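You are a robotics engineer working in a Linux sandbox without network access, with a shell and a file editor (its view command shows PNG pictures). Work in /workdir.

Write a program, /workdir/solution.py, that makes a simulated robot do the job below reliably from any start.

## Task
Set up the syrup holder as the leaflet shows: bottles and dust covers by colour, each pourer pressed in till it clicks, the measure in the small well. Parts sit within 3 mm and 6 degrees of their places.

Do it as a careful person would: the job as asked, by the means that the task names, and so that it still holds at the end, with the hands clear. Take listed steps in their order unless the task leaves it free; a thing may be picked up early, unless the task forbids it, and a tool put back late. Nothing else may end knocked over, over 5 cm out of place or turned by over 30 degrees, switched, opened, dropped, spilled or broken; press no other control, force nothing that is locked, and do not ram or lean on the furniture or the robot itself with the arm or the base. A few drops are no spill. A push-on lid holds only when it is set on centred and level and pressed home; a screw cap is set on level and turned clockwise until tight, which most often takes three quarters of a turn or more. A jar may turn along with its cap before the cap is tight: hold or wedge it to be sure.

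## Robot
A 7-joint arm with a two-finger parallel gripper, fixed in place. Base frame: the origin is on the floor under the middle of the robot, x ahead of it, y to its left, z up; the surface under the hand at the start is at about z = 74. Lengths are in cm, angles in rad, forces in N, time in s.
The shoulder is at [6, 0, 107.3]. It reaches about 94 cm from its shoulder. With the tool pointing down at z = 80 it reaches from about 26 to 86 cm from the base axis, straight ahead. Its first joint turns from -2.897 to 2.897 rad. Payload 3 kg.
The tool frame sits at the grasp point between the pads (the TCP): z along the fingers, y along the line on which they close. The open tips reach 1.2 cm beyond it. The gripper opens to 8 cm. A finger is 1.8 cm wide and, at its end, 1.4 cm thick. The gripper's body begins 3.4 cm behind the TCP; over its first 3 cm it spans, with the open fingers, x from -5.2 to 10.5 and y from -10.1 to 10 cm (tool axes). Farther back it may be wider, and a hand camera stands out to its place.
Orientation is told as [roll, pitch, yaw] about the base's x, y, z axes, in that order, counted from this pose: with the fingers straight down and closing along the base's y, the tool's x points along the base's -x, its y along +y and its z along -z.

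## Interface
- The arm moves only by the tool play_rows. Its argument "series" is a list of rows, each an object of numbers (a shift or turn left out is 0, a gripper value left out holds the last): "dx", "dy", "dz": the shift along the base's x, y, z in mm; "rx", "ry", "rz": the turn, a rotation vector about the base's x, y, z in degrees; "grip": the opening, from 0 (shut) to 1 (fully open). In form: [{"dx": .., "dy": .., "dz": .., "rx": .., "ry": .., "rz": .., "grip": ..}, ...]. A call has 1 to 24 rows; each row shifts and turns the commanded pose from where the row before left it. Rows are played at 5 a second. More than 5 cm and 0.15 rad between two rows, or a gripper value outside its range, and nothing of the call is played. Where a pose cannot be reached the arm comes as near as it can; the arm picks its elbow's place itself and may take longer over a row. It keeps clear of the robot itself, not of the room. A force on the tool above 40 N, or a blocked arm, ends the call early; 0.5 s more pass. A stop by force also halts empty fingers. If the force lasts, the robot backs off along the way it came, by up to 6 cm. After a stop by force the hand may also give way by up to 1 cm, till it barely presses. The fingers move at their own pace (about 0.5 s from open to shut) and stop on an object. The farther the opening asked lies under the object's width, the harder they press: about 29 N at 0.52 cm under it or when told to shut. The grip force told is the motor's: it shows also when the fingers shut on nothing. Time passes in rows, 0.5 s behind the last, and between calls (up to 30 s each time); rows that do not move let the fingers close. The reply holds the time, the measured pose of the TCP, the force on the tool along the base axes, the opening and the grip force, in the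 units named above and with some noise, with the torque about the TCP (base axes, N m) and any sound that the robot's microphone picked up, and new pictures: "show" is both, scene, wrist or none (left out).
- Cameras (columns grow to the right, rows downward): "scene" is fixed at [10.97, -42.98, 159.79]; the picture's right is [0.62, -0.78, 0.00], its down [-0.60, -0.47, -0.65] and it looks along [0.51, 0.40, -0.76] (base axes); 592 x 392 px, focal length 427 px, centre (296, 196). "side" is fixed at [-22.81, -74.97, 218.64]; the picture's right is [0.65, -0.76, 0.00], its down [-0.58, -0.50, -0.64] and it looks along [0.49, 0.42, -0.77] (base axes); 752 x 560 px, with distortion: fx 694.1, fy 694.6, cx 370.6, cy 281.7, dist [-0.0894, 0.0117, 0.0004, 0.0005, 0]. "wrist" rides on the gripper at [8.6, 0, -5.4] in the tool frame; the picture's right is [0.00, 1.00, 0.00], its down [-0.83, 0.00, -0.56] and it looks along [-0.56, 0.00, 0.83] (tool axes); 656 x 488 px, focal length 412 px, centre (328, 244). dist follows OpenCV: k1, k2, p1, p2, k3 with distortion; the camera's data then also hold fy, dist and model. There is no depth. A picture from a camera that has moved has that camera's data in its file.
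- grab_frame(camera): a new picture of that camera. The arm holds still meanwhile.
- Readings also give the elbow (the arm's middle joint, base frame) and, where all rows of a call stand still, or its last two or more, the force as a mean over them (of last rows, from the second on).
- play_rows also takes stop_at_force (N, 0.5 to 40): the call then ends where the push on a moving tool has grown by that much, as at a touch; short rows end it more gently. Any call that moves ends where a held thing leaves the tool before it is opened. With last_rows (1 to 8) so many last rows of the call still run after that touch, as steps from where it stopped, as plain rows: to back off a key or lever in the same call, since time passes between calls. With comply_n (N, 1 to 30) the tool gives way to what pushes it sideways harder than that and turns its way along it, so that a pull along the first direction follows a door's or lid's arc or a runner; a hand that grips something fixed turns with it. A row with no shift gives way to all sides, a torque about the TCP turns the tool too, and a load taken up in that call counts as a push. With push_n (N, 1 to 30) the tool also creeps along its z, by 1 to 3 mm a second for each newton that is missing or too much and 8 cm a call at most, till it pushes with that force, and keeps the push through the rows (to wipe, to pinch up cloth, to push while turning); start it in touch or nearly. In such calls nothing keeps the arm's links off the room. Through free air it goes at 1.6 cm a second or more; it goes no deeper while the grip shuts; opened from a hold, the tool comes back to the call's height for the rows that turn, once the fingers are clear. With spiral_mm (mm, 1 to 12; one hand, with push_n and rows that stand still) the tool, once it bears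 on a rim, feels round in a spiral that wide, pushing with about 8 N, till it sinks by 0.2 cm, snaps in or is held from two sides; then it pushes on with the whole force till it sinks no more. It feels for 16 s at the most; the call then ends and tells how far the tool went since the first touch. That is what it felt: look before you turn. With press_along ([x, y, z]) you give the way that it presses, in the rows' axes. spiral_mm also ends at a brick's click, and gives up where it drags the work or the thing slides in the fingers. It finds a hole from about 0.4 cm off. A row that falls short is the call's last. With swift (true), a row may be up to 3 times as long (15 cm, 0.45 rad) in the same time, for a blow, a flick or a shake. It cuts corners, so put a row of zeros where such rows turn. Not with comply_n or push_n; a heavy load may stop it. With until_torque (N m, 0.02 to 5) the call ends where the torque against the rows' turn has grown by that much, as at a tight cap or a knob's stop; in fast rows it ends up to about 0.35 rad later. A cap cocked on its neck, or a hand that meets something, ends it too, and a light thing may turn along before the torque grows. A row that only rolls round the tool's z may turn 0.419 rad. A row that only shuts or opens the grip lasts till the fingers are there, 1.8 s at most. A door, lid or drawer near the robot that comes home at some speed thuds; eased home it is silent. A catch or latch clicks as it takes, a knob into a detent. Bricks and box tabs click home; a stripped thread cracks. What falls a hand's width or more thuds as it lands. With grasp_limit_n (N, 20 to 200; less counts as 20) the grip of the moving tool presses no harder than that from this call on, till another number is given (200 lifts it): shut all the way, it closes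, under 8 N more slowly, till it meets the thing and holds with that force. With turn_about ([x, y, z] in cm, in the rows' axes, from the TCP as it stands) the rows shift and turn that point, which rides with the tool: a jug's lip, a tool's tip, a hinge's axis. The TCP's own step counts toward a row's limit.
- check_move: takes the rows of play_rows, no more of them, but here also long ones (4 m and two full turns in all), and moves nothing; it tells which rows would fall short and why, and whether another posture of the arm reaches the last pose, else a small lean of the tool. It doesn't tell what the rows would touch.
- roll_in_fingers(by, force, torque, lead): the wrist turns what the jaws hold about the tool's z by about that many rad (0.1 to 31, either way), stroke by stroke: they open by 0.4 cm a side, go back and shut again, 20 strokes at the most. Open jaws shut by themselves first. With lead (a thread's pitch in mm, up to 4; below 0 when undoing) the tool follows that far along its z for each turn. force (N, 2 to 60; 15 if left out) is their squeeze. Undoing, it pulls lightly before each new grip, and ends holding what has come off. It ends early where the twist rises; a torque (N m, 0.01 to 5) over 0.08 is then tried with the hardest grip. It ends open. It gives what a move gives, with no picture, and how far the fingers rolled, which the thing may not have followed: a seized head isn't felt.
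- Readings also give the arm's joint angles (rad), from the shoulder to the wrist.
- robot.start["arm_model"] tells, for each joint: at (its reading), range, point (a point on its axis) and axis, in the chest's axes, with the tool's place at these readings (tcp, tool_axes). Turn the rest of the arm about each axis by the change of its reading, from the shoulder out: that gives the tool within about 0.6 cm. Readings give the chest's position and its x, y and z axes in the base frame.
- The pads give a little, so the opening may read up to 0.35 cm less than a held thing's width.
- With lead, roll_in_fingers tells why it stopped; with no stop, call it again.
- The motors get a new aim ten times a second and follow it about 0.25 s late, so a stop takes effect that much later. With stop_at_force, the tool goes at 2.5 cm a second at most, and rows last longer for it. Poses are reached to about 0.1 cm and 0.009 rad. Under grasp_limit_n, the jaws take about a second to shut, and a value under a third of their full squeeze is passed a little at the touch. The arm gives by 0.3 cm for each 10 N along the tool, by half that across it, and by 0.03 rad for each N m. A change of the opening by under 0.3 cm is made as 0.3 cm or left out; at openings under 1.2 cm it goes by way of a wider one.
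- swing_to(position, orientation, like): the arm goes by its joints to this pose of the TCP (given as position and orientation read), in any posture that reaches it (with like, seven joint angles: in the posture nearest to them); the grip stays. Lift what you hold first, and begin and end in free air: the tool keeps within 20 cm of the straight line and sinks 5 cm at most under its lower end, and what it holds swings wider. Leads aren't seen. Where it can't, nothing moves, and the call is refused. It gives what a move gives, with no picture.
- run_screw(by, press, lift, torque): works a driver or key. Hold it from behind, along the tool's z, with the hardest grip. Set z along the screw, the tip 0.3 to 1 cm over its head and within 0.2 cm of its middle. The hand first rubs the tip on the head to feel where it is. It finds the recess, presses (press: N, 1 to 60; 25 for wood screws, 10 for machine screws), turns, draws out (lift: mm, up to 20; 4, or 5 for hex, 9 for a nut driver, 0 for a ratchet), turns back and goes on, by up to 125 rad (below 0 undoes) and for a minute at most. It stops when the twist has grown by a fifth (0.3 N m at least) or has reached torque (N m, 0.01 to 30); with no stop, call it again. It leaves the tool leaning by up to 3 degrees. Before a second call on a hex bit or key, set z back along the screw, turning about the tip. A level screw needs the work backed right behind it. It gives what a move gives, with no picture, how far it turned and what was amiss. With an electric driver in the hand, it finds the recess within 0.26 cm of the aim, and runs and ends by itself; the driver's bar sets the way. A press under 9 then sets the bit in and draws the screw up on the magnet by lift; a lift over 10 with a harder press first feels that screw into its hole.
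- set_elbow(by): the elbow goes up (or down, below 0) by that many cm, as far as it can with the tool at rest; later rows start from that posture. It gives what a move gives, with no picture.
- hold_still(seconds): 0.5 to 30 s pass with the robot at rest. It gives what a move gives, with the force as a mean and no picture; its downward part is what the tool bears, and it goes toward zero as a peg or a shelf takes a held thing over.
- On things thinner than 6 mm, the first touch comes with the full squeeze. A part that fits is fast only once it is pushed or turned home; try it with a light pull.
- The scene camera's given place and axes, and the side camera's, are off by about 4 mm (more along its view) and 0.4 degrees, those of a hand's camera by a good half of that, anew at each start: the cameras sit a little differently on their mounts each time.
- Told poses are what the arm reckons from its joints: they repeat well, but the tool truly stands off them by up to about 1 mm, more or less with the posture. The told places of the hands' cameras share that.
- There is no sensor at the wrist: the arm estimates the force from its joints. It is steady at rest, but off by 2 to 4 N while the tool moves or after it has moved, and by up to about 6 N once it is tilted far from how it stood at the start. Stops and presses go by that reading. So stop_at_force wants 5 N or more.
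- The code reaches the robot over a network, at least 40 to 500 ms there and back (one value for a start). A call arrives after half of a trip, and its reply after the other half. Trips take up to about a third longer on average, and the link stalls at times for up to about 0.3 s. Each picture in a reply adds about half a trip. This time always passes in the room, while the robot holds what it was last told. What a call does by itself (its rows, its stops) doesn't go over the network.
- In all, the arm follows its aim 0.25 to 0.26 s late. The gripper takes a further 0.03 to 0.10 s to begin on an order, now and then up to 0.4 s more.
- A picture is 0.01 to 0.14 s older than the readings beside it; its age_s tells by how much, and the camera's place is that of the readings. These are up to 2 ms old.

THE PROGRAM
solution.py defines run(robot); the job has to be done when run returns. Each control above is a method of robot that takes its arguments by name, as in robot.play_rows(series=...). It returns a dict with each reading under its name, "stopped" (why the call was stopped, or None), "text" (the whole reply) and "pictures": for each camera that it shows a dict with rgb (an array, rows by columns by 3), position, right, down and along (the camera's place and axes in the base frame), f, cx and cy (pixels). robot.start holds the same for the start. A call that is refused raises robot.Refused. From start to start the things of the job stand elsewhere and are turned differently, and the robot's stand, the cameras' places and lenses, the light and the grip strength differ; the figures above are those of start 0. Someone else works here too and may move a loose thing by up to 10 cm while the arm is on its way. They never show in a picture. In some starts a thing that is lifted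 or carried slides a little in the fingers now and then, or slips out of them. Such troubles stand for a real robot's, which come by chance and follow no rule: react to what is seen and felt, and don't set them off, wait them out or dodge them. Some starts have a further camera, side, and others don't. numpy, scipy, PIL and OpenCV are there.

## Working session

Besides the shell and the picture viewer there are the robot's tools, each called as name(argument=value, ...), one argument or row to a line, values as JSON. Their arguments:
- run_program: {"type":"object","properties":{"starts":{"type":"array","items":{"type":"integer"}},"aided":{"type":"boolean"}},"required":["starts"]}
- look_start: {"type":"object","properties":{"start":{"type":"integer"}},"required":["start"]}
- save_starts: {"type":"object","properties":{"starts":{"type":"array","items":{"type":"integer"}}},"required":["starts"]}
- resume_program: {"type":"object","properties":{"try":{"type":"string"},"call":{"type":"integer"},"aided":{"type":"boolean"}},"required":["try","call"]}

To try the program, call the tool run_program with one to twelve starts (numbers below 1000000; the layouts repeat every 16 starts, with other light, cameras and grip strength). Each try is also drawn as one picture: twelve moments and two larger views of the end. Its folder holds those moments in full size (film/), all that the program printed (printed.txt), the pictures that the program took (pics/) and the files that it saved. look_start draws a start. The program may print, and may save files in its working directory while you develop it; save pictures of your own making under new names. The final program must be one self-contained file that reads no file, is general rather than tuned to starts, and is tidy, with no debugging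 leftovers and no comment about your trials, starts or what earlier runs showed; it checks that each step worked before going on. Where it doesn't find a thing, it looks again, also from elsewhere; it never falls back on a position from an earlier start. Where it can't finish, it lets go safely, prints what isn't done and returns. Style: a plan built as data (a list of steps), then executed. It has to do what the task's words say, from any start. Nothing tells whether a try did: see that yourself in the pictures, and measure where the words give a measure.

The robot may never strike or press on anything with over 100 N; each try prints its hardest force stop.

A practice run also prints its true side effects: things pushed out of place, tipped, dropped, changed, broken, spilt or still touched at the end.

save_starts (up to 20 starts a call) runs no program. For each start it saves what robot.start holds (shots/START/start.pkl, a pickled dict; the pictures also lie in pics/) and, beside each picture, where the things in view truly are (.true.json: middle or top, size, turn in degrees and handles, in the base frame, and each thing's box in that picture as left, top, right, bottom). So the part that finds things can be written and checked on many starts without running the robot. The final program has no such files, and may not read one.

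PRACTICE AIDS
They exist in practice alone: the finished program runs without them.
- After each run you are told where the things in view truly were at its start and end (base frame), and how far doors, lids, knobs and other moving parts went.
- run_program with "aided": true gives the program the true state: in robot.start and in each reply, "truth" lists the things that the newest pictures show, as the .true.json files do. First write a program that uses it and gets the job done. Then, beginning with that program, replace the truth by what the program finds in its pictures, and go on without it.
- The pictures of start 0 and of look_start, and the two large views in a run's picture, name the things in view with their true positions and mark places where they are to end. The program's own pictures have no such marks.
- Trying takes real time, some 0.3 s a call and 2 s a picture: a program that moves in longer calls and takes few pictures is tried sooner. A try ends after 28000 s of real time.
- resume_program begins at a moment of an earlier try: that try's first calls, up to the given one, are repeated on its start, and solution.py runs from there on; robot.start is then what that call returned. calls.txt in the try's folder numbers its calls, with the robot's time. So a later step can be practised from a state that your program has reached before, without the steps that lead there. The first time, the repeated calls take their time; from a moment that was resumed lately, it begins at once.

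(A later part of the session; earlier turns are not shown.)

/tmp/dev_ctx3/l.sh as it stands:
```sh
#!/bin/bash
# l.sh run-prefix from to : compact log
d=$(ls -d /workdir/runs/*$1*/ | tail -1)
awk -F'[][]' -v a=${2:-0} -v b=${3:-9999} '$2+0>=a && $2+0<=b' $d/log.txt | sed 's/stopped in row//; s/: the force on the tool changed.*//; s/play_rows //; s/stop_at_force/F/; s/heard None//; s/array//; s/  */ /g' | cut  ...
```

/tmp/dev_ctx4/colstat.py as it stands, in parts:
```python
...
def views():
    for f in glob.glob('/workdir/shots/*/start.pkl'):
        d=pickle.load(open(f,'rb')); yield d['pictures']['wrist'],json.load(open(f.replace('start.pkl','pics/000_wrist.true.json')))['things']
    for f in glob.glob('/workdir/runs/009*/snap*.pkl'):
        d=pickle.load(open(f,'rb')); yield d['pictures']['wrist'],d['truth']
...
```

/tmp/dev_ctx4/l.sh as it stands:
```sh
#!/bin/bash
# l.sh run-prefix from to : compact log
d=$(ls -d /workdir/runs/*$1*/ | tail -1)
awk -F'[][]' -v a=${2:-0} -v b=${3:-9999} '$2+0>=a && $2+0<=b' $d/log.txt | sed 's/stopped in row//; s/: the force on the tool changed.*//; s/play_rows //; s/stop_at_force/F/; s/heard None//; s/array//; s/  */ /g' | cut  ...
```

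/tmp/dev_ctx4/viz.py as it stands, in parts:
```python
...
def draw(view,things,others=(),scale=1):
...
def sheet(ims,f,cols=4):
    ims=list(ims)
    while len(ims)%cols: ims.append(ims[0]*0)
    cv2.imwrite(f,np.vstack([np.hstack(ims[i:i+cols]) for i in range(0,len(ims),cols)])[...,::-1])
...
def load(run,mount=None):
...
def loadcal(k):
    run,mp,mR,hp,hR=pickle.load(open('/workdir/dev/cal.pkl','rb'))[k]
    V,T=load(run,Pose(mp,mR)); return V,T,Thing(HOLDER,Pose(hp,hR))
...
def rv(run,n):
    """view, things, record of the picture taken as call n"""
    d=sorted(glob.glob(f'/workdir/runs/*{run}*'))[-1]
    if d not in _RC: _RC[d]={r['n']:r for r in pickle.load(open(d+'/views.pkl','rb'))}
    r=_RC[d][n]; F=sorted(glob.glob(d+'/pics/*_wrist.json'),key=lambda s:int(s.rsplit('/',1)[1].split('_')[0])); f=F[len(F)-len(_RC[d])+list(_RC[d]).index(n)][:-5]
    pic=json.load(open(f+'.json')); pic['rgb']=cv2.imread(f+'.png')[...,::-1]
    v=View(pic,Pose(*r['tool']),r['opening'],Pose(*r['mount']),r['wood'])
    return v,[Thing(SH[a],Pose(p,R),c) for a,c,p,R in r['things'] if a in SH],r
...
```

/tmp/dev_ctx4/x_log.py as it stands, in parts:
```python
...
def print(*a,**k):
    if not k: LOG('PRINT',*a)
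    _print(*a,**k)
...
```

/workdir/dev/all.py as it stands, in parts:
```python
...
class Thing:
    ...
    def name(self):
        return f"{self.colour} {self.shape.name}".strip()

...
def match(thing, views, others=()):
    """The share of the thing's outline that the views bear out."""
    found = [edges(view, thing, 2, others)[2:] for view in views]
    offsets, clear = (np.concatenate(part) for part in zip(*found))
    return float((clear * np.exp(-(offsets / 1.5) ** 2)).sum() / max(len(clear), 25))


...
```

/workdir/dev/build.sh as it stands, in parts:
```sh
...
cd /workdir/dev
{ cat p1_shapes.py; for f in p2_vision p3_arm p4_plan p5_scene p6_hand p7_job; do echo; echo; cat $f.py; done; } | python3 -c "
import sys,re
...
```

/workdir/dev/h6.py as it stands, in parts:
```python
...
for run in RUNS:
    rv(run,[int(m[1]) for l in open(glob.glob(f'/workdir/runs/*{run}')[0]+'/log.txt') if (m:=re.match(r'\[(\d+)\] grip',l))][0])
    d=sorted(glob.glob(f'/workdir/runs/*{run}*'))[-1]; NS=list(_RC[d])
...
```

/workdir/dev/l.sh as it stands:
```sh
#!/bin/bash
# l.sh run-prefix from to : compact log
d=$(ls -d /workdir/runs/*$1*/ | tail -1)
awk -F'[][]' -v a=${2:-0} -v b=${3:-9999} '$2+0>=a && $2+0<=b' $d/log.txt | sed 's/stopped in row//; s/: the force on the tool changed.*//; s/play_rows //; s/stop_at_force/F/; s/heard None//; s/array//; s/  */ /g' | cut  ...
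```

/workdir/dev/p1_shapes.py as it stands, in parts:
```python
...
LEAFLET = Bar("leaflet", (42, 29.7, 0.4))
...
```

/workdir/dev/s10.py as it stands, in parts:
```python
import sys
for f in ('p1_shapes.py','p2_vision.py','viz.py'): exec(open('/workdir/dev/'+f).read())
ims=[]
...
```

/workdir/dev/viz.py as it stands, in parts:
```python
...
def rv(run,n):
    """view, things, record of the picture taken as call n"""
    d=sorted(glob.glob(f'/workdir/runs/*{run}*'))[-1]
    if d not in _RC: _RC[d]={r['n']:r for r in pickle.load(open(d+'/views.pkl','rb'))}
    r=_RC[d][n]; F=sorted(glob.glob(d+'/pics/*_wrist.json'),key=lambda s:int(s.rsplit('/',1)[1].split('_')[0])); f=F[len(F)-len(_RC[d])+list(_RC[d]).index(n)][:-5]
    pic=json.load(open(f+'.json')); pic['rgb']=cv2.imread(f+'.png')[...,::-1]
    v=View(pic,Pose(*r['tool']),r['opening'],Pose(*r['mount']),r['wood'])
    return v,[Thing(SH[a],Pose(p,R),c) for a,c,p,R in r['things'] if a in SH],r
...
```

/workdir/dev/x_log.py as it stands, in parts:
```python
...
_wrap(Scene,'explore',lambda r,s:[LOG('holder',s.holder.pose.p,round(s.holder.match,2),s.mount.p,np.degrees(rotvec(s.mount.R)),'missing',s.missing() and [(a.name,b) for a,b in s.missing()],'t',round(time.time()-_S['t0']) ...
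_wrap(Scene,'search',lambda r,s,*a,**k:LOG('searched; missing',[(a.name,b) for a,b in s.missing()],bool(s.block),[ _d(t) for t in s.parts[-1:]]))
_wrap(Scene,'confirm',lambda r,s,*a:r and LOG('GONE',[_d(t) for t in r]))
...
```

run_program(
  starts=[285,286,289,291,293,297],
  aided=true,
)

```text
start 285: the program ran to its end; ended at 11811 s after 4552 calls; force stops 0; side effects: none; picture: runs/019_start285/film.png
truly, at the start (base frame, cm): red syrup bottle middle [75.1, -26.3, 82.0], turned 75.0 degrees; red dust cover middle [55.3, -20.5, 77.9], turned -89.0 degrees; yellow syrup bottle middle [69.9, 28.6, 82.0], turned -5.0 degrees; yellow dust cover middle [52.2, -12.1, 77.9], turned -93.0 degrees; green syrup bottle middle [66.9, -30.9, 82.0], turned 21.0 degrees; green dust cover middle [33.5, -22.7, 77.9], turned -170.0 degrees; purple syrup bottle middle [75.2, 16.9, 82.0], turned 88.0 degrees; purple dust cover middle [42.6, -15.8, 77.9], turned -115.0 degrees; copper thimble measure middle [61.2, 25.2, 77.1], turned -16.0 degrees; steel pourer middle [45.3, 11.2, 75.3], turned 116.0 degrees; steel pourer middle [60.5, 8.3, 75.3], turned -93.0 degrees; steel pourer middle [47.3, -5.1, 75.3], turned -4.0 degrees; steel pourer middle [51.0, -6.3, 75.3], turned -142.0 degrees; pourer block middle [54.4, 5.0, 75.3], turned -90.0 degrees; brass spacer middle [47.7, 51.0, 78.6], turned -90.0 degrees; blue reservoir middle [39.9, 54.0, 78.2], turned -90.0 degrees
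truly, at the end (base frame, cm): red syrup bottle middle [53.4, -4.9, 79.2], turned -3.0 degrees; red dust cover middle [55.1, -20.5, 77.9], turned -89.0 degrees; yellow syrup bottle middle [66.4, 0.5, 82.8], turned -39.0 degrees; yellow dust cover middle [57.9, -18.1, 75.7], turned 16.0 degrees; green syrup bottle middle [66.3, -6.6, 82.8], turned 34.0 degrees; green dust cover middle [33.5, -22.7, 77.9], turned -170.0 degrees; purple syrup bottle middle [66.4, -13.5, 82.8], turned 58.0 degrees; purple dust cover middle [42.6, -15.8, 77.9], turned -115.0 degrees; copper thimble measure middle [66.4, -18.8, 77.9], turned 149.0 degrees; steel pourer middle [66.4, 0.5, 92.5], turned -48.0 degrees; steel pourer middle [55.6, 12.3, 77.3], turned -119.0 degrees; steel pourer middle [12.0, 12.9, 5.9], turned 26.0 degrees; steel pourer middle [52.6, -6.4, 75.3], turned -103.0 degrees; pourer block middle [54.4, 5.0, 75.3], turned -90.0 degrees; leaflet middle [90.6, -5.6, 87.3], turned -91.0 degrees
red bottle: the red bottle slipped out; looking again
yellow bottle: the yellow bottle slipped out; looking again
green bottle: the green bottle slipped out; looking again
pourer in the green bottle: the pourer slipped out; looking again
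pourer in the purple bottle: the pourer slipped out; looking again
pourer in the green bottle: the fingers did not close on the pourer; looking again
pourer in the purple bottle: the fingers did not close on the pourer; looking again
pourer in the green bottle: the fingers did not close on the pourer; looking again
pourer in the purple bottle: the fingers did not close on the pourer; looking again
pourer in the green bottle: the fingers did not close on the pourer; looking again
pourer in the purple bottle: the fingers did not close on the pourer; looking again
pourer in the green bottle: the fingers did not close on the pourer; looking again
pourer in the purple bottle: the fingers did not close on the pourer; looking again
pourer in the green bottle: the fingers did not close on the pourer; looking again
pourer in the purple bottle: the fingers did not close on the pourer; looking again
pourer in the green bottle: the fingers did not close on the pourer; looking again
pourer in the purple bottle: the fingers did not close on the pourer; looking again
pourer in the green bottle: the fingers did not close on the pourer; looking again
pourer in the purple bottle: the fingers did not close on the pourer; looking again
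yellow dust cover: the yellow dust cover slipped out; looking again
yellow dust cover: the yellow dust cover had to be pushed free; looking again
yellow dust cover: the yellow dust cover had to be pushed free; looking again
yellow dust cover: the yellow dust cover had to be pushed free; looking again
yellow dust cover: the yellow dust cover had to be pushed free; looking again
yellow dust cover: the yellow dust cover had to be pushed free; looking again
yellow dust cover: the yellow dust cover had to be pushed free; looking again
yellow dust cover: the yellow dust cover had to be pushed free; looking again
copper measure: the copper measure slipped out; looking again
copper measure: the fingers did not close on the copper measure; looking again
Not done: red bottle, pourer in the red bottle, pourer in the green bottle, pourer in the purple bottle, red dust cover, yellow dust cover, green dust cover, purple dust cover

start 286: the program ran to its end; ended at 679 s after 304 calls; force stops 0; side effects: none; picture: runs/019_start286/film.png
truly, at the start (base frame, cm): red syrup bottle middle [75.1, -34.7, 82.0], turned -140.0 degrees; red dust cover middle [62.6, -26.9, 77.9], turned -164.0 degrees; yellow syrup bottle middle [74.4, 15.4, 82.0], turned 97.0 degrees; yellow dust cover middle [47.2, -8.9, 77.9], turned -175.0 degrees; green syrup bottle middle [76.2, -17.4, 82.0], turned -103.0 degrees; green dust cover middle [56.2, -25.9, 77.9], turned 173.0 degrees; purple syrup bottle middle [72.0, 27.5, 82.0], turned -29.0 degrees; purple dust cover middle [58.7, -13.7, 77.9], turned 156.0 degrees; copper thimble measure middle [58.2, 28.0, 77.1], turned -44.0 degrees; steel pourer middle [47.4, 16.1, 75.3], turned 96.0 degrees; steel pourer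 middle [39.7, -4.5, 75.3], turned 178.0 degrees; steel pourer middle [49.3, 8.7, 75.3], turned 35.0 degrees; steel pourer middle [60.3, -1.9, 75.3], turned -13.0 degrees
truly, at the end (base frame, cm): red syrup bottle middle [66.4, 7.5, 82.8], turned -140.0 degrees; red dust cover middle [62.6, -26.9, 77.9], turned -164.0 degrees; yellow syrup bottle middle [66.3, 0.4, 82.8], turned 97.0 degrees; yellow dust cover middle [47.2, -8.9, 77.9], turned -175.0 degrees; green syrup bottle middle [66.5, -6.6, 82.8], turned -103.0 degrees; green dust cover middle [56.2, -25.9, 77.9], turned 173.0 degrees; purple syrup bottle middle [66.3, -13.4, 82.8], turned -29.0 degrees; purple dust cover middle [58.7, -13.7, 77.9], turned 156.0 degrees; copper thimble measure middle [58.2, 28.0, 77.1], turned -44.0 degrees; steel pourer middle [66.4, 7.5, 92.5], turned -42.0 degrees; steel pourer middle [66.5, -6.6, 92.5], turned -63.0 degrees; steel pourer middle [49.3, 8.7, 75.3], turned 35.0 degrees; steel pourer middle [55.2, -7.0, 76.1], turned -116.0 degrees; leaflet middle [90.6, -4.6, 87.3], turned -90.0 degrees; pourer block middle [54.4, 5.0, 75.3], turned -90.0 degrees
freeing a pourer: the pourer slipped out; looking again
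pourer in the yellow bottle: the pourer slipped out; looking again
pourer in the green bottle: no free way was found; looking again
Stopped: no free way was found
Not done: pourer in the yellow bottle, pourer in the green bottle, pourer in the purple bottle, red dust cover, yellow dust cover, green dust cover, purple dust cover, copper measure

start 289: the program ran to its end; ended at 1683 s after 693 calls; force stops 0; side effects: none; picture: runs/019_start289/film.png
truly, at the start (base frame, cm): red syrup bottle middle [76.4, -22.1, 82.0], turned -149.0 degrees; red dust cover middle [52.1, -20.4, 77.9], turned 51.0 degrees; yellow syrup bottle middle [60.2, 29.4, 82.0], turned -114.0 degrees; yellow dust cover middle [57.9, -6.4, 77.9], turned -85.0 degrees; green syrup bottle middle [59.4, -21.6, 82.0], turned -103.0 degrees; green dust cover middle [48.3, -30.6, 77.9], turned 134.0 degrees; purple syrup bottle middle [79.7, 32.9, 82.0], turned 9.0 degrees; purple dust cover middle [45.8, -3.0, 77.9], turned 109.0 degrees; copper thimble measure middle [47.8, 31.7, 77.1], turned -46.0 degrees; steel pourer middle [58.6, 16.5, 75.3], turned -95.0 degrees; steel pourer middle [54.4, 12.5, 78.3], turned -90.0 degrees; steel pourer middle [45.3, 8.5, 75.3], turned -41.0 degrees; steel pourer middle [60.6, 5.0, 75.9], turned -113.0 degrees; pourer block middle [54.4, 10.0, 75.3], turned -90.0 degrees
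truly, at the end (base frame, cm): red syrup bottle middle [66.3, 12.4, 82.8], turned -150.0 degrees; red dust cover middle [66.2, 12.4, 93.8], turned -68.0 degrees; yellow syrup bottle middle [66.5, 5.4, 82.8], turned 166.0 degrees; yellow dust cover middle [66.4, 5.4, 93.8], turned -86.0 degrees; green syrup bottle middle [66.4, -1.5, 82.8], turned -103.0 degrees; green dust cover middle [66.3, -1.6, 93.8], turned -164.0 degrees; purple syrup bottle middle [66.5, -8.6, 82.8], turned -29.0 degrees; purple dust cover middle [66.6, -8.6, 93.8], turned 111.0 degrees; copper thimble measure middle [66.3, -13.7, 77.9], turned 19.0 degrees; steel pourer middle [66.4, -1.5, 92.5], turned 3.0 degrees; steel pourer middle [66.3, 12.4, 92.5], turned -88.0 degrees; steel pourer middle [66.5, 5.4, 92.5], turned -58.0 degrees; steel pourer middle [66.5, -8.6, 92.5], turned -127.0 degrees
yellow bottle: the yellow bottle slipped out; looking again
red dust cover: the red dust cover slipped out; looking again
green dust cover: the green dust cover slipped out; looking again
purple dust cover: the purple dust cover slipped out; looking again
red dust cover: the red dust cover had to be pushed free; looking again
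red dust cover: the red dust cover had to be pushed free; looking again
copper measure: the copper measure slipped out; looking again
The syrup holder is set up.

start 291: the program ran to its end; ended at 1447 s after 525 calls; force stops 0; side effects: none; picture: runs/019_start291/film.png
truly, at the start (base frame, cm): red syrup bottle middle [77.7, -8.4, 82.0], turned 53.0 degrees; red dust cover middle [55.3, 0.0, 77.9], turned 50.0 degrees; yellow syrup bottle middle [69.1, 50.8, 82.0], turned -111.0 degrees; yellow dust cover middle [60.7, 18.0, 77.9], turned -67.0 degrees; green syrup bottle middle [56.8, -7.7, 82.0], turned 140.0 degrees; green dust cover middle [53.8, -17.3, 77.9], turned -19.0 degrees; purple syrup bottle middle [72.9, 39.6, 82.0], turned 157.0 degrees; purple dust cover middle [53.0, 11.4, 77.9], turned 10.0 degrees; copper thimble measure middle [50.2, 50.6, 77.1], turned -27.0 degrees; steel pourer middle [46.5, 41.9, 75.3], turned 134.0 degrees; steel pourer middle [58.1, 36.2, 78.3], turned -107.0 degrees; steel pourer middle [56.6, 31.5, 78.3], turned -107.0 degrees; steel pourer middle [44.8, 31.7, 75.3], turned 4.0 degrees
truly, at the end (base frame, cm): red syrup bottle middle [66.4, 32.4, 82.8], turned 55.0 degrees; red dust cover middle [66.4, 32.4, 93.8], turned 50.0 degrees; yellow syrup bottle middle [66.3, 25.4, 82.8], turned -121.0 degrees; yellow dust cover middle [52.1, 16.1, 75.7], turned 108.0 degrees; green syrup bottle middle [66.4, 18.5, 82.8], turned 145.0 degrees; green dust cover middle [66.4, 18.4, 93.8], turned -19.0 degrees; purple syrup bottle middle [66.5, 11.4, 82.8], turned 156.0 degrees; purple dust cover middle [66.5, 11.4, 93.8], turned 10.0 degrees; copper thimble measure middle [66.4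, 6.3, 77.9], turned 168.0 degrees; steel pourer middle [66.5, 11.4, 92.5], turned -53.0 degrees; steel pourer middle [66.4, 32.4, 92.5], turned -100.0 degrees; steel pourer middle [66.3, 25.4, 92.5], turned -102.0 degrees; steel pourer middle [66.4, 18.5, 92.5], turned -50.0 degrees
green bottle: the green bottle slipped out; looking again
pourer in the purple bottle: the pourer slipped out; looking again
yellow dust cover: the yellow dust cover slipped out; looking again
yellow dust cover: the yellow dust cover can't be reached; looking again
yellow dust cover: the yellow dust cover can't be reached; looking again
yellow dust cover: the yellow dust cover can't be reached; looking again
yellow dust cover: the yellow dust cover can't be reached; looking again
yellow dust cover: the yellow dust cover can't be reached; looking again
yellow dust cover: the yellow dust cover can't be reached; looking again
yellow dust cover: the yellow dust cover can't be reached; looking again
copper measure: the copper measure slipped out; looking again
Not done: yellow dust cover

start 293: the program ran to its end; ended at 2132 s after 738 calls; force stops 0; side effects: none; picture: runs/019_start293/film.png
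truly, at the start (base frame, cm): red syrup bottle middle [86.5, -9.6, 82.0], turned -10.0 degrees; red dust cover middle [41.9, 6.4, 77.9], turned -98.0 degrees; yellow syrup bottle middle [65.6, 46.8, 82.0], turned -105.0 degrees; yellow dust cover middle [57.2, 14.2, 77.9], turned 18.0 degrees; green syrup bottle middle [72.7, -12.2, 82.0], turned 104.0 degrees; green dust cover middle [62.3, -3.0, 77.9], turned -107.0 degrees; purple syrup bottle middle [74.6, 43.0, 82.0], turned -40.0 degrees; purple dust cover middle [51.0, 9.6, 77.9], turned 175.0 degrees; copper thimble measure middle [40.4, 31.5, 77.1], turned 159.0 degrees; steel pourer middle [59.7, 34.3, 75.3], turned 68.0 degrees; steel pourer middle [54.4, 32.5, 78.3], turned -90.0 degrees; steel pourer middle [58.9, 27.9, 75.3], turned 120.0 degrees; steel pourer middle [47.4, 22.5, 75.3], turned 147.0 degrees; pourer block middle [54.4, 30.0, 75.3], turned -90.0 degrees
truly, at the end (base frame, cm): red syrup bottle middle [66.4, 32.6, 82.8], turned 20.0 degrees; red dust cover middle [66.4, 32.5, 93.8], turned -98.0 degrees; yellow syrup bottle middle [66.4, 25.4, 82.8], turned 9.0 degrees; yellow dust cover middle [53.6, -15.0, 75.7], turned 160.0 degrees; green syrup bottle middle [66.3, 18.3, 82.8], turned 140.0 degrees; green dust cover middle [66.2, 18.4, 93.8], turned -87.0 degrees; purple syrup bottle middle [66.3, 11.4, 82.8], turned -61.0 degrees; purple dust cover middle [66.2, 11.4, 93.8], turned -174.0 degrees; copper thimble measure middle [66.4, 6.2, 77.9], turned 20.0 degrees; steel pourer middle [66.3, 11.4, 92.5], turned 104.0 degrees; steel pourer middle [66.3, 18.3, 92.5], turned -90.0 degrees; steel pourer middle [62.3, 46.4, 75.3], turned -49.0 degrees; steel pourer middle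 [66.4, 32.6, 92.5], turned -74.0 degrees
freeing a pourer: the pourer did not stay as it was put; looking again
yellow bottle: the yellow bottle slipped out; looking again
green bottle: the green bottle slipped out; looking again
yellow bottle: the purple dust cover slipped out; looking again
yellow bottle: the yellow dust cover slipped out; looking again
pourer in the red bottle: the pourer slipped out; looking again
pourer in the yellow bottle: the pourer slipped out; looking again
pourer in the yellow bottle: the pourer had to be pushed free; looking again
pourer in the yellow bottle: the pourer had to be pushed free; looking again
pourer in the yellow bottle: the pourer had to be pushed free; looking again
pourer in the yellow bottle: the pourer had to be pushed free; looking again
pourer in the yellow bottle: the pourer had to be pushed free; looking again
pourer in the yellow bottle: the pourer can't be reached; looking again
pourer in the yellow bottle: the pourer can't be reached; looking again
copper measure: the copper measure slipped out; looking again
Not done: pourer in the yellow bottle, yellow dust cover

start 297: the program ran to its end; ended at 1156 s after 551 calls; force stops 1, the hardest at 42 N; side effects: none; picture: runs/019_start297/film.png
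truly, at the start (base frame, cm): red syrup bottle middle [80.8, -36.1, 82.0], turned -62.0 degrees; red dust cover middle [50.3, -31.8, 77.9], turned -41.0 degrees; yellow syrup bottle middle [68.1, 13.5, 82.0], turned -43.0 degrees; yellow dust cover middle [47.9, -20.0, 77.9], turned 37.0 degrees; green syrup bottle middle [58.8, -35.7, 82.0], turned 93.0 degrees; green dust cover middle [43.3, -38.4, 77.9], turned -156.0 degrees; purple syrup bottle middle [79.0, 16.8, 82.0], turned 147.0 degrees; purple dust cover middle [57.5, -21.8, 77.9], turned -85.0 degrees; copper thimble measure middle [41.8, 11.9, 77.1], turned -149.0 degrees; steel pourer middle [50.5, 13.1, 75.3], turned 15.0 degrees; steel pourer middle [58.9, 6.4, 78.3], turned -90.0 degrees; steel pourer middle [51.9, -0.4, 75.3], turned -115.0 degrees; steel pourer middle [51.1, -19.4, 75.8], turned -5.0 degrees; pourer block middle [58.9, 3.9, 75.3], turned -90.0 degrees
truly, at the end (base frame, cm): red syrup bottle middle [66.3, 2.4, 82.8], turned -55.0 degrees; red dust cover middle [66.2, 2.4, 93.8], turned -41.0 degrees; yellow syrup bottle middle [66.5, -4.5, 82.8], turned -43.0 degrees; yellow dust cover middle [66.4, -4.4, 93.8], turned -54.0 degrees; green syrup bottle middle [66.4, -11.6, 82.8], turned -125.0 degrees; green dust cover middle [66.3, -11.6, 93.8], turned -166.0 degrees; purple syrup bottle middle [66.5, -18.6, 82.8], turned 146.0 degrees; purple dust cover middle [66.5, -18.6, 93.8], turned -115.0 degrees; copper thimble measure middle [66.4, -23.7, 77.9], turned 119.0 degrees; steel pourer middle [66.5, -4.5, 92.5], turned -128.0 degrees; steel pourer middle [66.3, 2.4, 92.5], turned -84.0 degrees; steel pourer middle [66.4, -11.6, 92.5], turned -63.0 degrees; steel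 pourer middle [66.5, -18.6, 92.5], turned 150.0 degrees
red bottle: the red bottle slipped out; looking again
green bottle: the green bottle slipped out; looking again
green bottle: stopped in row 3: the force on the tool passed its limit at 42 N (the readings are from after the stop); the commanded pose is now the measured one; looking again
pourer in the purple bottle: the yellow dust cover slipped out; looking again
copper measure: the copper measure slipped out; looking again
The syrup holder is set up.
```

```bash
cd /workdir/dev; cat > dl.py <<'E'
"""dl.py RUN...: each stress drop and where the part ended (truth), and what the search found"""
import sys,re,glob,pickle,numpy as np
for run in sys.argv[1:]:
    d=glob.glob(f'/workdir/runs/*{run}')[-1]; L=open(d+'/log.txt').read().split('\n'); V=pickle.load(open(d+'/views.pkl','rb'))
    for i,l in enumerate(L):
        if m:=re.match(r'\[(\d+)\] STRESS drop ([a-z ]+) row (\d+) of (\d+) \[(.*)\]',l):
            n=int(m[1]); name=m[2]; key={'bottle':name.split()[0]+' syrup','cover':name.split()[0]+' dust','measure':'thimble','pourer':'steel pourer'}[name.split()[-1]]
            s=next(x for x in L[i:] if 'searched' in x or 'end t' in x); n2=int(s[1:s.index(']')])
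            before={tuple(x['centre']) for v in V if v['n']<n for x in v['truth']}
            after={(tuple(x['centre']),x['tilt']) for v in V if n<v['n']<=n2 for x in v['truth'] if key in x['name'] and tuple(x['centre']) not in before}
            print(run[-3:],n,name,f'row {m[3]}/{m[4]} from',np.array(m[5].split(),float).round(0),'->',list(after)[:2],f'| {n2-n} calls',re.sub(r'.*missing (.*) (True|False).*(m \d.*err \[.*?\]).*',r'\1 \3',s))
E
python3 dl.py 019_start285 019_start286 019_start289 019_start291 019_start293 019_start297 | cut -c1-220
```

```text
285 69 red bottle row 18/24 from [67.  7. 82.] -> [((68.8, 3.3, 86.0), 0)] | 77 calls [('bottle', 'red')] m 0.60 err [0.07 0.02 0.1 ]
285 159 yellow bottle row 10/28 from [65. 12. 81.] -> [((64.2, 27.8, 76.5), 91)] | 82 calls [('bottle', 'red')] m 0.65 err [0.1  0.04 0.02]
285 254 green bottle row 6/19 from [ 68. -23.  81.] -> [((67.5, -27.9, 82.0), 0)] | 53 calls [('bottle', 'red')] m 0.64 err [ 0.04 -0.04  0.02]
285 563 pourer row 7/33 from [49. 24. 82.] -> [((47.5, 27.5, 75.3), 92)] | 77 calls [('bottle', 'red')] m 0.63 err [-0.04 -0.07  0.17]
285 653 pourer row 11/36 from [53.  7. 87.] -> [((55.5, 12.2, 77.3), 104)] | 131 calls [('bottle', 'red'), ('pourer', '')] m 0.72 err [0.11 0.03 0.07]
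285 2893 yellow dust cover row 12/23 from [59. -7. 95.] -> [((57.9, -18.1, 75.7), 93)] | 144 calls [('bottle', 'red'), ('pourer', '')] m 0.76 err [ 0.04 -0.04 -0.  ]
285 4115 copper measure row 17/41 from [50. -6. 91.] -> [((43.7, 7.7, 75.8), 90)] | 154 calls [('bottle', 'red'), ('pourer', ''), ('pourer', '')] m 0.47 err [0.1  0.05 0.21]
286 42 pourer row 11/25 from [46.  1. 82.] -> [((44.2, -1.7, 75.3), 92), ((39.7, -4.7, 75.3), 92)] | 11 calls [] m 0.64 err [-0.08 -0.04  0.11]
286 242 pourer row 16/35 from [ 55. -15.  89.] -> [((55.2, -7.0, 76.1), 67)] | 10 calls [] m 0.61 err [-0.04  0.03  0.04]
289 63 yellow bottle row 12/32 from [59. 10. 90.] -> [((56.2, 6.1, 76.6), 90)] | 34 calls [] m 0.60 err [ 0.05  0.07 -0.2 ]
289 423 red dust cover row 17/30 from [58.  9. 99.] -> [((58.4, -1.0, 75.7), 93)] | 11 calls [] m 0.68 err [ 0.17  0.02 -0.16]
289 470 green dust cover row 14/30 from [57. -9. 94.] -> [((56.5, -11.2, 77.9), 0)] | 10 calls [] m 0.66 err [ 0.14  0.08 -0.06]
289 494 purple dust cover row 10/26 from [52. -9. 93.] -> [((50.6, -9.4, 77.9), 0)] | 10 calls [] m 0.69 err [ 0.13 -0.05 -0.06]
289 654 copper measure row 7/47 from [48. 32. 95.] -> [((51.0, 34.7, 75.8), 91)] | 10 calls [] m 0.75 err [ 0.1   0.26 -0.12]
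291 85 green bottle row 13/26 from [57. -8. 81.] -> [((56.8, -7.9, 82.0), 0)] | 11 calls [] m 0.61 err [0.02 0.08 0.05]
291 232 pourer row 9/21 from [44. 34. 81.] -> [((45.0, 39.2, 75.3), 92)] | 10 calls [] m 0.63 err [-0.08  0.07  0.12]
291 305 yellow dust cover row 16/24 from [ 62.  24. 100.] -> [((53.0, 12.5, 75.7), 93)] | 19 calls [] m 0.72 err [0.03 0.04 0.1 ]
291 485 copper measure row 14/47 from [50. 51. 87.] -> [((58.0, 50.3, 75.7), 90)] | 11 calls [] m 0.77 err [0.   0.08 0.12]
293 127 yellow bottle row 19/29 from [66. 25. 94.] -> [((56.5, 19.0, 76.5), 90)] | 28 calls [] m 0.66 err [-0.   -0.02 -0.01]
293 168 green bottle row 6/22 from [ 73. -12.  80.] -> [((72.8, -12.4, 82.0), 0)] | 11 calls [] m 0.55 err [ 0.   -0.01 -0.01]
293 257 purple dust cover row 10/17 from [42.  9. 81.] -> [((40.2, 14.6, 75.7), 93)] | 11 calls [] m 0.76 err [-0.03 -0.03 -0.  ]
293 281 yellow dust cover row 10/22 from [55. -3. 81.] -> [((46.0, 11.8, 75.7), 92)] | 11 calls [] m 0.64 err [-0.05  0.02  0.  ]
293 359 pourer row 18/27 from [61. 36. 93.] -> [((64.1, 40.1, 75.3), 92)] | 10 calls [] m 0.61 err [-0.   -0.01  0.09]
293 382 pourer row 8/26 from [51. 38. 87.] -> [((49.7, 43.3, 75.3), 92)] | 10 calls [] m 0.57 err [0.07 0.04 0.1 ]
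293 699 copper measure row 9/40 from [46. 19. 88.] -> [((45.5, 22.2, 77.1), 0)] | 10 calls [] m 0.66 err [-0.01  0.01 -0.01]
297 40 red bottle row 11/28 from [ 78. -21.  84.] -> [((78.6, -21.3, 82.0), 0)] | 11 calls [] m 0.65 err [0.05 0.13 0.02]
297 85 green bottle row 7/23 from [ 63. -26.  82.] -> [((62.1, -38.9, 76.6), 90)] | 11 calls [] m 0.50 err [-0.05  2.57  0.06]
297 327 yellow dust cover row 6/16 from [ 46. -13.  80.] -> [((40.6, -20.7, 75.7), 93)] | 17 calls [] m 0.64 err [-0.03 -0.02  0.16]
297 509 copper measure row 6/41 from [46.  6. 83.] -> [((44.1, 8.5, 77.1), 0)] | 10 calls [] m 0.70 err [0.04 0.08 0.02]
```

```bash
cd /workdir/dev; ./l.sh 019_start286 240 400 200 | grep -v "look_round" | tail -22; echo; ./l.sh 019_start291 305 340 200 | head -20; echo; ./l.sh 019_start297 84 135 200 | grep -v "look_round"| head -30
```

```text
[268] held pourer [ 39.63 -19.78 77.51] tilt 93.2 m 0.62 err [ 0.07 -0.1 0.1 ] tilt 91 yaw 33.0 shift [-0.09 0.02 -0.2 ] turn 3.1
[269] lined up; host shift [0. 0. 0.] 0.84
[271] ~ {'F': 7} [41.45, -21.8, 75.56] [1.2, 0.0, -1.4] w 2.66 9
[271] pressed True off [0.01 0.03 0.04]
[271] seated off [0.01 0.03 0.04] 89.9
[280] recheck pourer [ 39.58 -19.72 75.46] tilt 90.7 m 0.54 err [ 0.01 -0.05 0.11] tilt 92 yaw 30.0
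[280] released True pourer [ 39.58 -19.72 75.46] tilt 90.7 m 0.52 err [ 0.01 -0.05 0.11] tilt 92 yaw 30.0 bend 16
[280] == choose pourer in the green bottle | pourer [ 39.58 -19.72 75.46] tilt 90.7 m 0.52 err [ 0.01 -0.05 0.11] tilt 92 yaw 30.0 merit 1.56 seat (([66.46, -6.59, 88.72]), 2.1) t 897 clock 630.3
[284] grip 1 merit 1.61 open 4.76
[290] picked pourer [ 39.58 -19.72 75.35] tilt 90.1 m 0.52 err [-0.01 -0.07 0.05] tilt 92 yaw 30.0 w 2.67 q [-0.9 0.62 0.27 2.12 -0.01 1.11 0.24]
[292] held pourer [ 39.6 -19.7 76.96] tilt 90.9 m 0.84 err [ 0.04 -0.02 0.1 ] tilt 92 yaw 30.0 shift [ 0.03 -0.03 -0.1 ] turn 0.8
[295] held pourer [66.4 -6.69 92.81] tilt 6.0 m 0.79 err [-0. -0.04 0.09] tilt 7 yaw -63.0 shift [-0.04 0.02 -0.09] turn 6.0
[297] held pourer [66.47 -6.56 92.83] tilt 0.7 m 0.78 err [-0.06 -0.02 0.03] tilt 1 yaw -63.0 shift [0.01 0.02 0.04] turn 0.9
[298] lined up; host shift [0.01 0. 0.02] 0.5
[300] ~ {'F': 15} [66.79, -7.05, 91.84] [4.7, -0.6, -0.8] w 2.66 13
[301] ~ {'F': 20} [66.81, -7.07, 91.72] [3.8, 0.2, -1.0] w 2.66 heard snap 11
[301] pressed True off [ 0.02 -0.03 0. ]
[301] seated off [ 0.02 -0.03 0. ] 0.3
[304] PRINT pourer in the green bottle: no free way was found; looking again
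[304] PRINT Stopped: no free way was found
[304] PRINT Not done: pourer in the yellow bottle, pourer in the green bottle, pourer in the purple bottle, red dust cover, yellow dust cover, green dust cover, purple dust cover, copper measure
[304] end t 957

[305] ~ {} [62.23, 23.78, 105.58] [-1.8, 0.5, -0.7] w 4.39 heard thud None
[305] STRESS drop yellow dust cover row 16 of 24 [ 62.15 23.74 100.35]
[306] PRINT yellow dust cover: the yellow dust cover slipped out; looking again
[306] look_round [62.15 23.74 77.05] (-75, -25, 25, 75)
[316] look_round [52.98 11.45 78. ] (-60, 0, 60)
[320] swing None [ 0.03 -0.05 0.13 1.81 0.01 1.59 0.01]
[324] recheck ('NONE', 'purple dust cover')
[324] GONE ['purple dust cover [52.98 11.45 74.05] tilt 0.0 m 0.76 err [-0.42 2.35 0.1 ] tilt 0']
[324] searched; missing [] True ['purple dust cover [53.43 9.14 74.05] tilt 0.0 m 0.72 err [0.03 0.04 0.1 ] tilt 0']
[324] == choose green dust cover | green dust cover [ 53.92 -17.24 74.05] tilt 0.0 m 0.72 err [0.12 0.06 0.1 ] tilt 0 merit 1.99 seat (([66.36, 18.56, 89.85]), 6.5) t 1001 clock 779.1
[328] grip 0 merit 2.0 open 5.2
[334] picked green dust cover [ 53.89 -17.18 74.05] tilt 0.0 m 0.72 err [0.09 0.12 0.1 ] tilt 0 w 3.21 q [-0.21 0.43 -0.12 2.35 0.12 0.37 -0.43]
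[336] held green dust cover [ 53.92 -17.19 75.48] tilt 0.1 m 0.89 err [0.12 0.12 0.03] tilt 0 shift [ 0. -0.03 0.06] turn 0.1
[339] held green dust cover [66.34 18.6 98.47] tilt 0.2 m 0.89 err [0.04 0.09 0.02] tilt 0 shift [ 0. 0.01 -0.02] turn 0.2
[340] lined up; host shift [ 0. -0.02 0. ] 0.69

[84] held green bottle [ 58.96 -35.68 75.44] tilt 0.4 m 0.69 err [0.11 0.06 0.04] tilt 0 shift [-0.06 -0.03 0.08] turn 0.2
[85] STRESS drop green bottle row 7 of 23 [ 63.37 -25.92 82.35]
[86] PRINT green bottle: the green bottle slipped out; looking again
[96] searched; missing [] True ['green bottle [ 62.43 -44.32 76.59] tilt 89.4 m 0.50 err [-0.05 2.57 0.06] tilt 90']
[96] == choose purple bottle | purple bottle [79.09 16.97 74.02] tilt 0.0 m 0.63 err [0.09 0.17 0.02] tilt 0 merit 1.99 seat (([ 66.5 , -18.43, 74.82]), 3.2) t 308 clock 202.3
[100] grip 0 merit 2.0 open 4.54
[106] picked purple bottle [79.04 16.96 74.02] tilt 0.0 m 0.63 err [0.04 0.16 0.02] tilt 0 w 2.5 q [ 0.5 0.89 -0.39 1.26 0.34 1.05 -0.62]
[108] held purple bottle [79.08 16.94 75.44] tilt 0.3 m 0.71 err [ 0.05 0.17 -0.06] tilt 0 shift [-0.02 0.03 0.03] turn 0.1
[111] held purple bottle [ 66.51 -18.42 80.07] tilt 0.2 m 0.69 err [ 0.14 0.18 -0.03] tilt 0 shift [ 0.02 -0.04 0.01] turn 0.1
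[112] lined up; host shift [0. 0.03 0. ] 0.81
[114] ~ {'F': 7} [66.52, -18.45, 89.26] [-0.7, 0.0, -2.1] w 2.5 12
[114] pressed True off [ 0.06 -0.06 -0.11]
[114] seated off [ 0.06 -0.06 -0.11] 0.2
[117] recheck purple bottle [ 66.51 -18.48 74.82] tilt 0.0 m 0.66 err [0.11 0.12 0.02] tilt 0
[117] == choose red bottle | red bottle [ 78.65 -21.17 74.02] tilt 0.0 m 0.65 err [0.05 0.13 0.02] tilt 0 merit 1.99 seat (([66.45, 2.57, 74.82]), 3.2) t 374 clock 248.3
[122] grip 0 merit 2.0 open 4.54
[128] picked red bottle [ 78.61 -21.18 74.02] tilt 0.0 m 0.65 err [0.01 0.12 0.02] tilt 0 w 2.54 q [ 0.06 0.94 -0.52 1.21 0.47 1.1 -0.67]
[130] held red bottle [ 78.66 -21.15 75.56] tilt 0.6 m 0.73 err [0.08 0.14 0.05] tilt 0 shift [-0.14 -0.05 -0.01] turn 0.6
[133] held red bottle [66.45 2.51 80.07] tilt 0.1 m 0.72 err [0.05 0.12 0.07] tilt 1 shift [ 0.03 0.02 -0.02] turn 0.1
[134] lined up; host shift [-0.02 0.03 0. ] 0.76
```

```bash
cd /workdir/dev; ./l.sh 019_start293 359 620 210 | grep "PUSH\|choose\|~ {'F': [89]" | head -30; echo;  ./l.sh 019_start285 653 1000 200 | grep "searched\|choose\|grip" | head; ./l.sh 019_start285 2893 4400 200 | grep "PUSH\|~ {'F': [89]\|searched" | head -14
```

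```text
[369] == choose pourer in the yellow bottle | pourer [45.72 40.61 75.42] tilt 90.3 m 0.60 err [-0.07 0. 0.11] tilt 92 yaw 167.0 merit 1.55 seat (([66.35, 25.44, 88.69]), 2.1) t 1247 clock 942.8
[392] == choose pourer in the green bottle | pourer [53.3 32.58 74.49] tilt 0.0 m 0.66 err [-0. -0.02 -0.01] tilt 0 yaw -97.0 merit 1.47 seat (([66.31, 18.44, 88.69]), 2.1) t 1321 clock 1008.6
[417] == choose pourer in the purple bottle | pourer [48.61 39.72 75.32] tilt 88.8 m 0.57 err [0.07 0.04 0.1 ] tilt 92 yaw -22.0 merit 1.41 seat (([66.32, 11.4 , 88.7 ]), 2.1) t 1397 clock 1079.0
[444] == choose pourer in the red bottle | pourer [45.97 18.95 75.4 ] tilt 90.2 m 0.52 err [ 0.02 -0.04 0.09] tilt 92 yaw 147.0 merit 1.58 seat (([37.34, 42.46, 75.4 ]), 0.0) t 1492 clock 1150.6
[469] == choose pourer in the red bottle | pourer [37.44 42.46 75.35] tilt 90.0 m 0.52 err [0.01 0. 0.05] tilt 92 yaw 148.0 merit 1.48 seat (([66.33, 32.44, 88.69]), 2.1) t 1568 clock 1221.8
[495] == choose pourer in the yellow bottle | pourer [62.16 36.82 75.32] tilt 89.0 m 0.61 err [-0. -0.01 0.09] tilt 92 yaw 147.0 merit -5.0 seat None t 1705 clock 1283.6
[499] PUSH pourer [62.14 36.78 75.4 ] tilt 90.0 m 0.61 err [-0.03 -0.04 0.1 ] tilt 92 yaw 147.0 (([60.51, 36.17, 76.49]), array([67.36, 42.89, 76.49]), array([ 0.24, -0.24, -0.94]))
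[503] ~ {'F': 9} [60.8, 36.45, 76.58] [0.7, 2.0, 1.5] w 0.0 4
[513] == choose pourer in the yellow bottle | pourer [62.4 36.95 75.35] tilt 89.9 m 0.57 err [-0.09 -0.01 0.06] tilt 92 yaw 147.0 merit -5.0 seat None t 1844 clock 1367.6
[517] PUSH pourer [62.44 36.97 75.33] tilt 89.5 m 0.57 err [-0.07 0.02 0.06] tilt 92 yaw 147.0 (([60.43, 35.85, 76.49]), array([67. , 42.85, 76.49]), array([ 0.3 , -0.17, -0.94]))
[521] ~ {'F': 9} [61.37, 36.85, 76.53] [-1.6, -0.6, 2.7] w 0.0 7
[531] == choose pourer in the yellow bottle | pourer [62.77 37.53 75.43] tilt 90.8 m 0.58 err [-0.11 -0.03 0.08] tilt 92 yaw 147.0 merit -5.0 seat None t 1973 clock 1448.0
[535] PUSH pourer [62.76 37.59 75.35] tilt 89.1 m 0.58 err [ 0.01 -0.06 0.11] tilt 92 yaw 147.0 (([60.7 , 36.56, 76.49]), array([66.88, 42.54, 76.49]), array([ 0.3 , -0.17, -0.94]))
[539] ~ {'F': 9} [62.21, 38.25, 76.5] [0.8, 3.6, 0.7] w 0.0 9
[549] == choose pourer in the yellow bottle | pourer [63.67 39.04 75.34] tilt 90.5 m 0.60 err [-0.01 0.02 0. ] tilt 92 yaw 148.0 merit -5.0 seat None t 2120 clock 1530.6
[553] PUSH pourer [63.67 39.08 75.3 ] tilt 89.1 m 0.60 err [0.01 0.04 0.06] tilt 92 yaw 148.0 (([66.51, 38.78, 76.49]), array([63.77, 43.67, 76.49]), array([ 0.5 , -0.29, -0.82]))
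[568] == choose pourer in the yellow bottle | pourer [59.54 42.57 75.33] tilt 88.7 m 0.59 err [ 0.06 -0. 0.11] tilt 92 yaw -105.0 merit -5.0 seat None t 2250 clock 1615.1
[572] PUSH pourer [59.56 42.56 75.35] tilt 89.0 m 0.59 err [ 0.08 -0.01 0.12] tilt 92 yaw -105.0 (([58.61, 41.4 , 76.49]), array([59.62, 42.64, 76.49]), array([-0.17, -0.3 , -0.94]))
[587] == choose pourer in the yellow bottle | pourer [59.97 43.44 75.32] tilt 89.5 m 0.59 err [0.02 0.02 0.05] tilt 92 yaw -49.0 merit -5.0 seat None t 2360 clock 1693.9
[591] PUSH pourer [59.98 43.43 75.34] tilt 89.8 m 0.59 err [0.03 0.02 0.06] tilt 92 yaw -49.0 None
[599] == choose pourer in the yellow bottle | pourer [59.99 43.45 75.26] tilt 88.9 m 0.59 err [0.06 0.02 0.03] tilt 92 yaw -49.0 merit -5.0 seat None t 2450 clock 1750.1
[603] PUSH pourer [60.01 43.44 75.28] tilt 89.4 m 0.59 err [0.07 0.02 0.02] tilt 92 yaw -49.0 None
[611] == choose red dust cover | red dust cover [44.4 -3.02 73.99] tilt 0.0 m 0.70 err [0.1 0.18 0.04] tilt 0 merit 1.74 seat (([66.33, 32.44, 89.79]), 6.5) t 2495 clock 1806.3

[784] searched; missing [('bottle', 'red'), ('pourer', '')] True ['yellow dust cover [ 50.41 -12.57 74.02] tilt 0.0 m 0.72 err [0.11 0.03 0.07] tilt 0']
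[784] == choose pourer in the green bottle | pourer [49.36 -2.87 75.45] tilt 90.6 m 0.60 err [0. 0.01 0.11] tilt 92 yaw -142.0 merit 0.84 seat (([39.02, 6.78, 75.45]), 0.0) t 2243 clock 1895.0
[788] grip 14 merit 1.17 open 1.6
[917] searched; missing [('bottle', 'red'), ('pourer', '')] True ['pourer [49.37 -2.87 75.45] tilt 90.5 m 0.56 err [-0. -0.01 0.12] tilt 92 yaw -142.0']
[917] == choose pourer in the purple bottle | pourer [49.37 -2.87 75.45] tilt 90.5 m 0.56 err [-0. -0.01 0.12] tilt 92 yaw -142.0 merit 0.84 seat (([39.02, 6.79, 75.45]), 0.0) t 2583 clock 2243.6
[921] grip 14 merit 1.16 open 3.0
[3037] searched; missing [('bottle', 'red'), ('pourer', '')] True ['yellow dust cover [ 56.83 -14.35 75.78] tilt 91.1 m 0.76 err [ 0.04 -0.04 -0. ] tilt 93']
[3047] PUSH yellow dust cover [ 56.9 -14.34 75.76] tilt 90.8 m 0.76 err [ 0.05 -0.04 0. ] tilt 93 (([ 56.35, -12.36, 76.52]), array([ 57.58, -16.79, 76.52]), array([ 0., 0., -1.]))
[3050] ~ {'F': 8} [56.36, -12.38, 78.25] [-1.3, -2.1, 2.3] w 0.0 14
[3180] searched; missing [('bottle', 'red'), ('pourer', '')] True ['yellow dust cover [ 56.85 -14.33 75.78] tilt 91.1 m 0.76 err [ 0.03 -0.03 0. ] tilt 93']
[3190] PUSH yellow dust cover [ 56.9 -14.34 75.73] tilt 90.9 m 0.76 err [ 0.06 -0.04 -0.03] tilt 93 (([ 56.35, -12.37, 76.52]), array([ 57.59, -16.8 , 76.52]), array([ 0., 0., -1.]))
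[3193] ~ {'F': 8} [56.45, -12.45, 78.21] [-0.6, -0.1, 2.8] w 0.0 14
[3329] searched; missing [('bottle', 'red'), ('pourer', '')] True ['yellow dust cover [ 56.83 -14.34 75.81] tilt 91.2 m 0.76 err [ 0.02 -0.03 0.02] tilt 93']
[3339] PUSH yellow dust cover [ 56.9 -14.34 75.74] tilt 90.7 m 0.76 err [ 0.04 -0.04 -0.01] tilt 93 (([ 56.36, -12.36, 76.52]), array([ 57.57, -16.79, 76.52]), array([ 0., 0., -1.]))
[3342] ~ {'F': 8} [56.42, -12.44, 78.26] [-0.1, -1.8, 2.8] w 0.0 15
[3490] searched; missing [('bottle', 'red'), ('pourer', '')] True ['yellow dust cover [ 56.85 -14.33 75.8 ] tilt 91.4 m 0.76 err [ 0.04 -0.03 0. ] tilt 93']
[3500] PUSH yellow dust cover [ 56.89 -14.34 75.73] tilt 90.6 m 0.76 err [ 0.04 -0.05 -0.01] tilt 93 (([ 56.35, -12.36, 76.52]), array([ 57.57, -16.8 , 76.52]), array([ 0., 0., -1.]))
[3503] ~ {'F': 8} [56.51, -12.34, 78.25] [-0.2, -3.2, 3.7] w 0.0 14
[3657] searched; missing [('bottle', 'red'), ('pourer', '')] True ['yellow dust cover [ 56.85 -14.34 75.76] tilt 90.9 m 0.76 err [ 0.04 -0.04 -0. ] tilt 93']
[3667] PUSH yellow dust cover [ 56.93 -14.3 75.71] tilt 90.4 m 0.76 err [ 0.07 -0.01 -0.02] tilt 93 (([ 56.39, -12.33, 76.52]), array([ 57.6 , -16.76, 76.52]), array([ 0., 0., -1.]))
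```

```bash
cd /workdir; cat > dev/s11.py <<'E'
import sys
for f in ('p1_shapes.py','p2_vision.py','viz.py'): exec(open('/workdir/dev/'+f).read())
ims=[]
for a in sys.argv[1:]:
    run,n=a.split(':'); d=sorted(glob.glob(f'/workdir/runs/*{run}*'))[-1]; N=[r['n'] for r in pickle.load(open(d+'/views.pkl','rb'))]; n=min(N,key=lambda k:abs(k-int(n)))
    v,T,r=rv(run,n); im=draw(v,[t for t in T if t.shape is not LEAFLET],T); cv2.putText(im,f'{run[-3:]}:{n}',(5,20),0,0.7,(255,255,0),2); ims.append(im)
sheet(ims,'/workdir/v/a.png',2 if len(ims)<5 else 3)
E
python3 dev/s11.py 019_start293:497 019_start293:603 019_start291:432 019_start285:74 019_start285:786 019_start297:94; cd dev;  ./l.sh 019_start297 134 165 200 | grep -v "look_round"| head -12; ./l.sh 019_start291 390 440 200 | grep "choose\|PUSH" | head -4
```

```text
[134] lined up; host shift [-0.02 0.03 0. ] 0.76
[136] ~ {'F': 7} [66.48, 2.51, 89.35] [0.7, -0.2, -4.3] w 2.54 10
[136] pressed True off [ 0.01 -0.08 0.05]
[136] seated off [ 0.01 -0.08 0.05] 0.1
[139] recheck red bottle [66.39 2.52 74.83] tilt 0.0 m 0.65 err [-0.01 0.12 0.03] tilt 0
[139] == choose green bottle | green bottle [ 62.43 -44.32 76.59] tilt 89.4 m 0.50 err [-0.05 2.57 0.06] tilt 90 merit 1.24 seat (([ 62.55, -38.94, 74.02]), 0.0) t 438 clock 291.4
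[144] grip 6 merit 1.54 open 7.2
[151] picked green bottle [ 62.37 -44.29 76.47] tilt 89.1 m 0.50 err [-0.04 2.6 -0. ] tilt 90 w 5.11 q [-0.01 0.89 -0.55 1.77 -0.23 0.51 -1.82]
[153] held green bottle [ 62.45 -44.34 78.14] tilt 90.4 m 0.46 err [-0.01 2.56 -0.02] tilt 90 shift [ 0.06 -0.01 -0.09] turn 1.4
[155] held green bottle [ 62.58 -38.85 76.63] tilt 0.4 m 0.52 err [0.13 0.13 2.63] tilt 179 shift [-0.07 0. -0.03] turn 0.5
[157] held green bottle [ 62.58 -38.88 76.62] tilt 0.5 m 0.51 err [0.13 0.07 2.62] tilt 179 shift [ 0.01 -0.01 0. ] turn 0.1
[159] held green bottle [ 62.6 -38.88 76.61] tilt 0.2 m 0.51 err [0.12 0.03 2.61] tilt 180 shift [ 0.05 0.02 -0.13] turn 0.9
[391] PUSH yellow dust cover [55.83 17.44 75.84] tilt 91.1 m 0.68 err [-0.01 0.07 0.07] tilt 93 None
[399] == choose yellow dust cover | yellow dust cover [55.79 17.45 75.88] tilt 91.3 m 0.69 err [-0.05 0.09 0.09] tilt 93 merit -5.0 seat None t 1294 clock 997.3
[403] PUSH yellow dust cover [55.83 17.44 75.8 ] tilt 90.9 m 0.69 err [-0.01 0.07 0.04] tilt 93 None
[411] == choose yellow dust cover | yellow dust cover [55.78 17.44 75.88] tilt 91.2 m 0.68 err [-0.07 0.1 0.1 ] tilt 93 merit -5.0 seat None t 1359 clock 1047.6
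```

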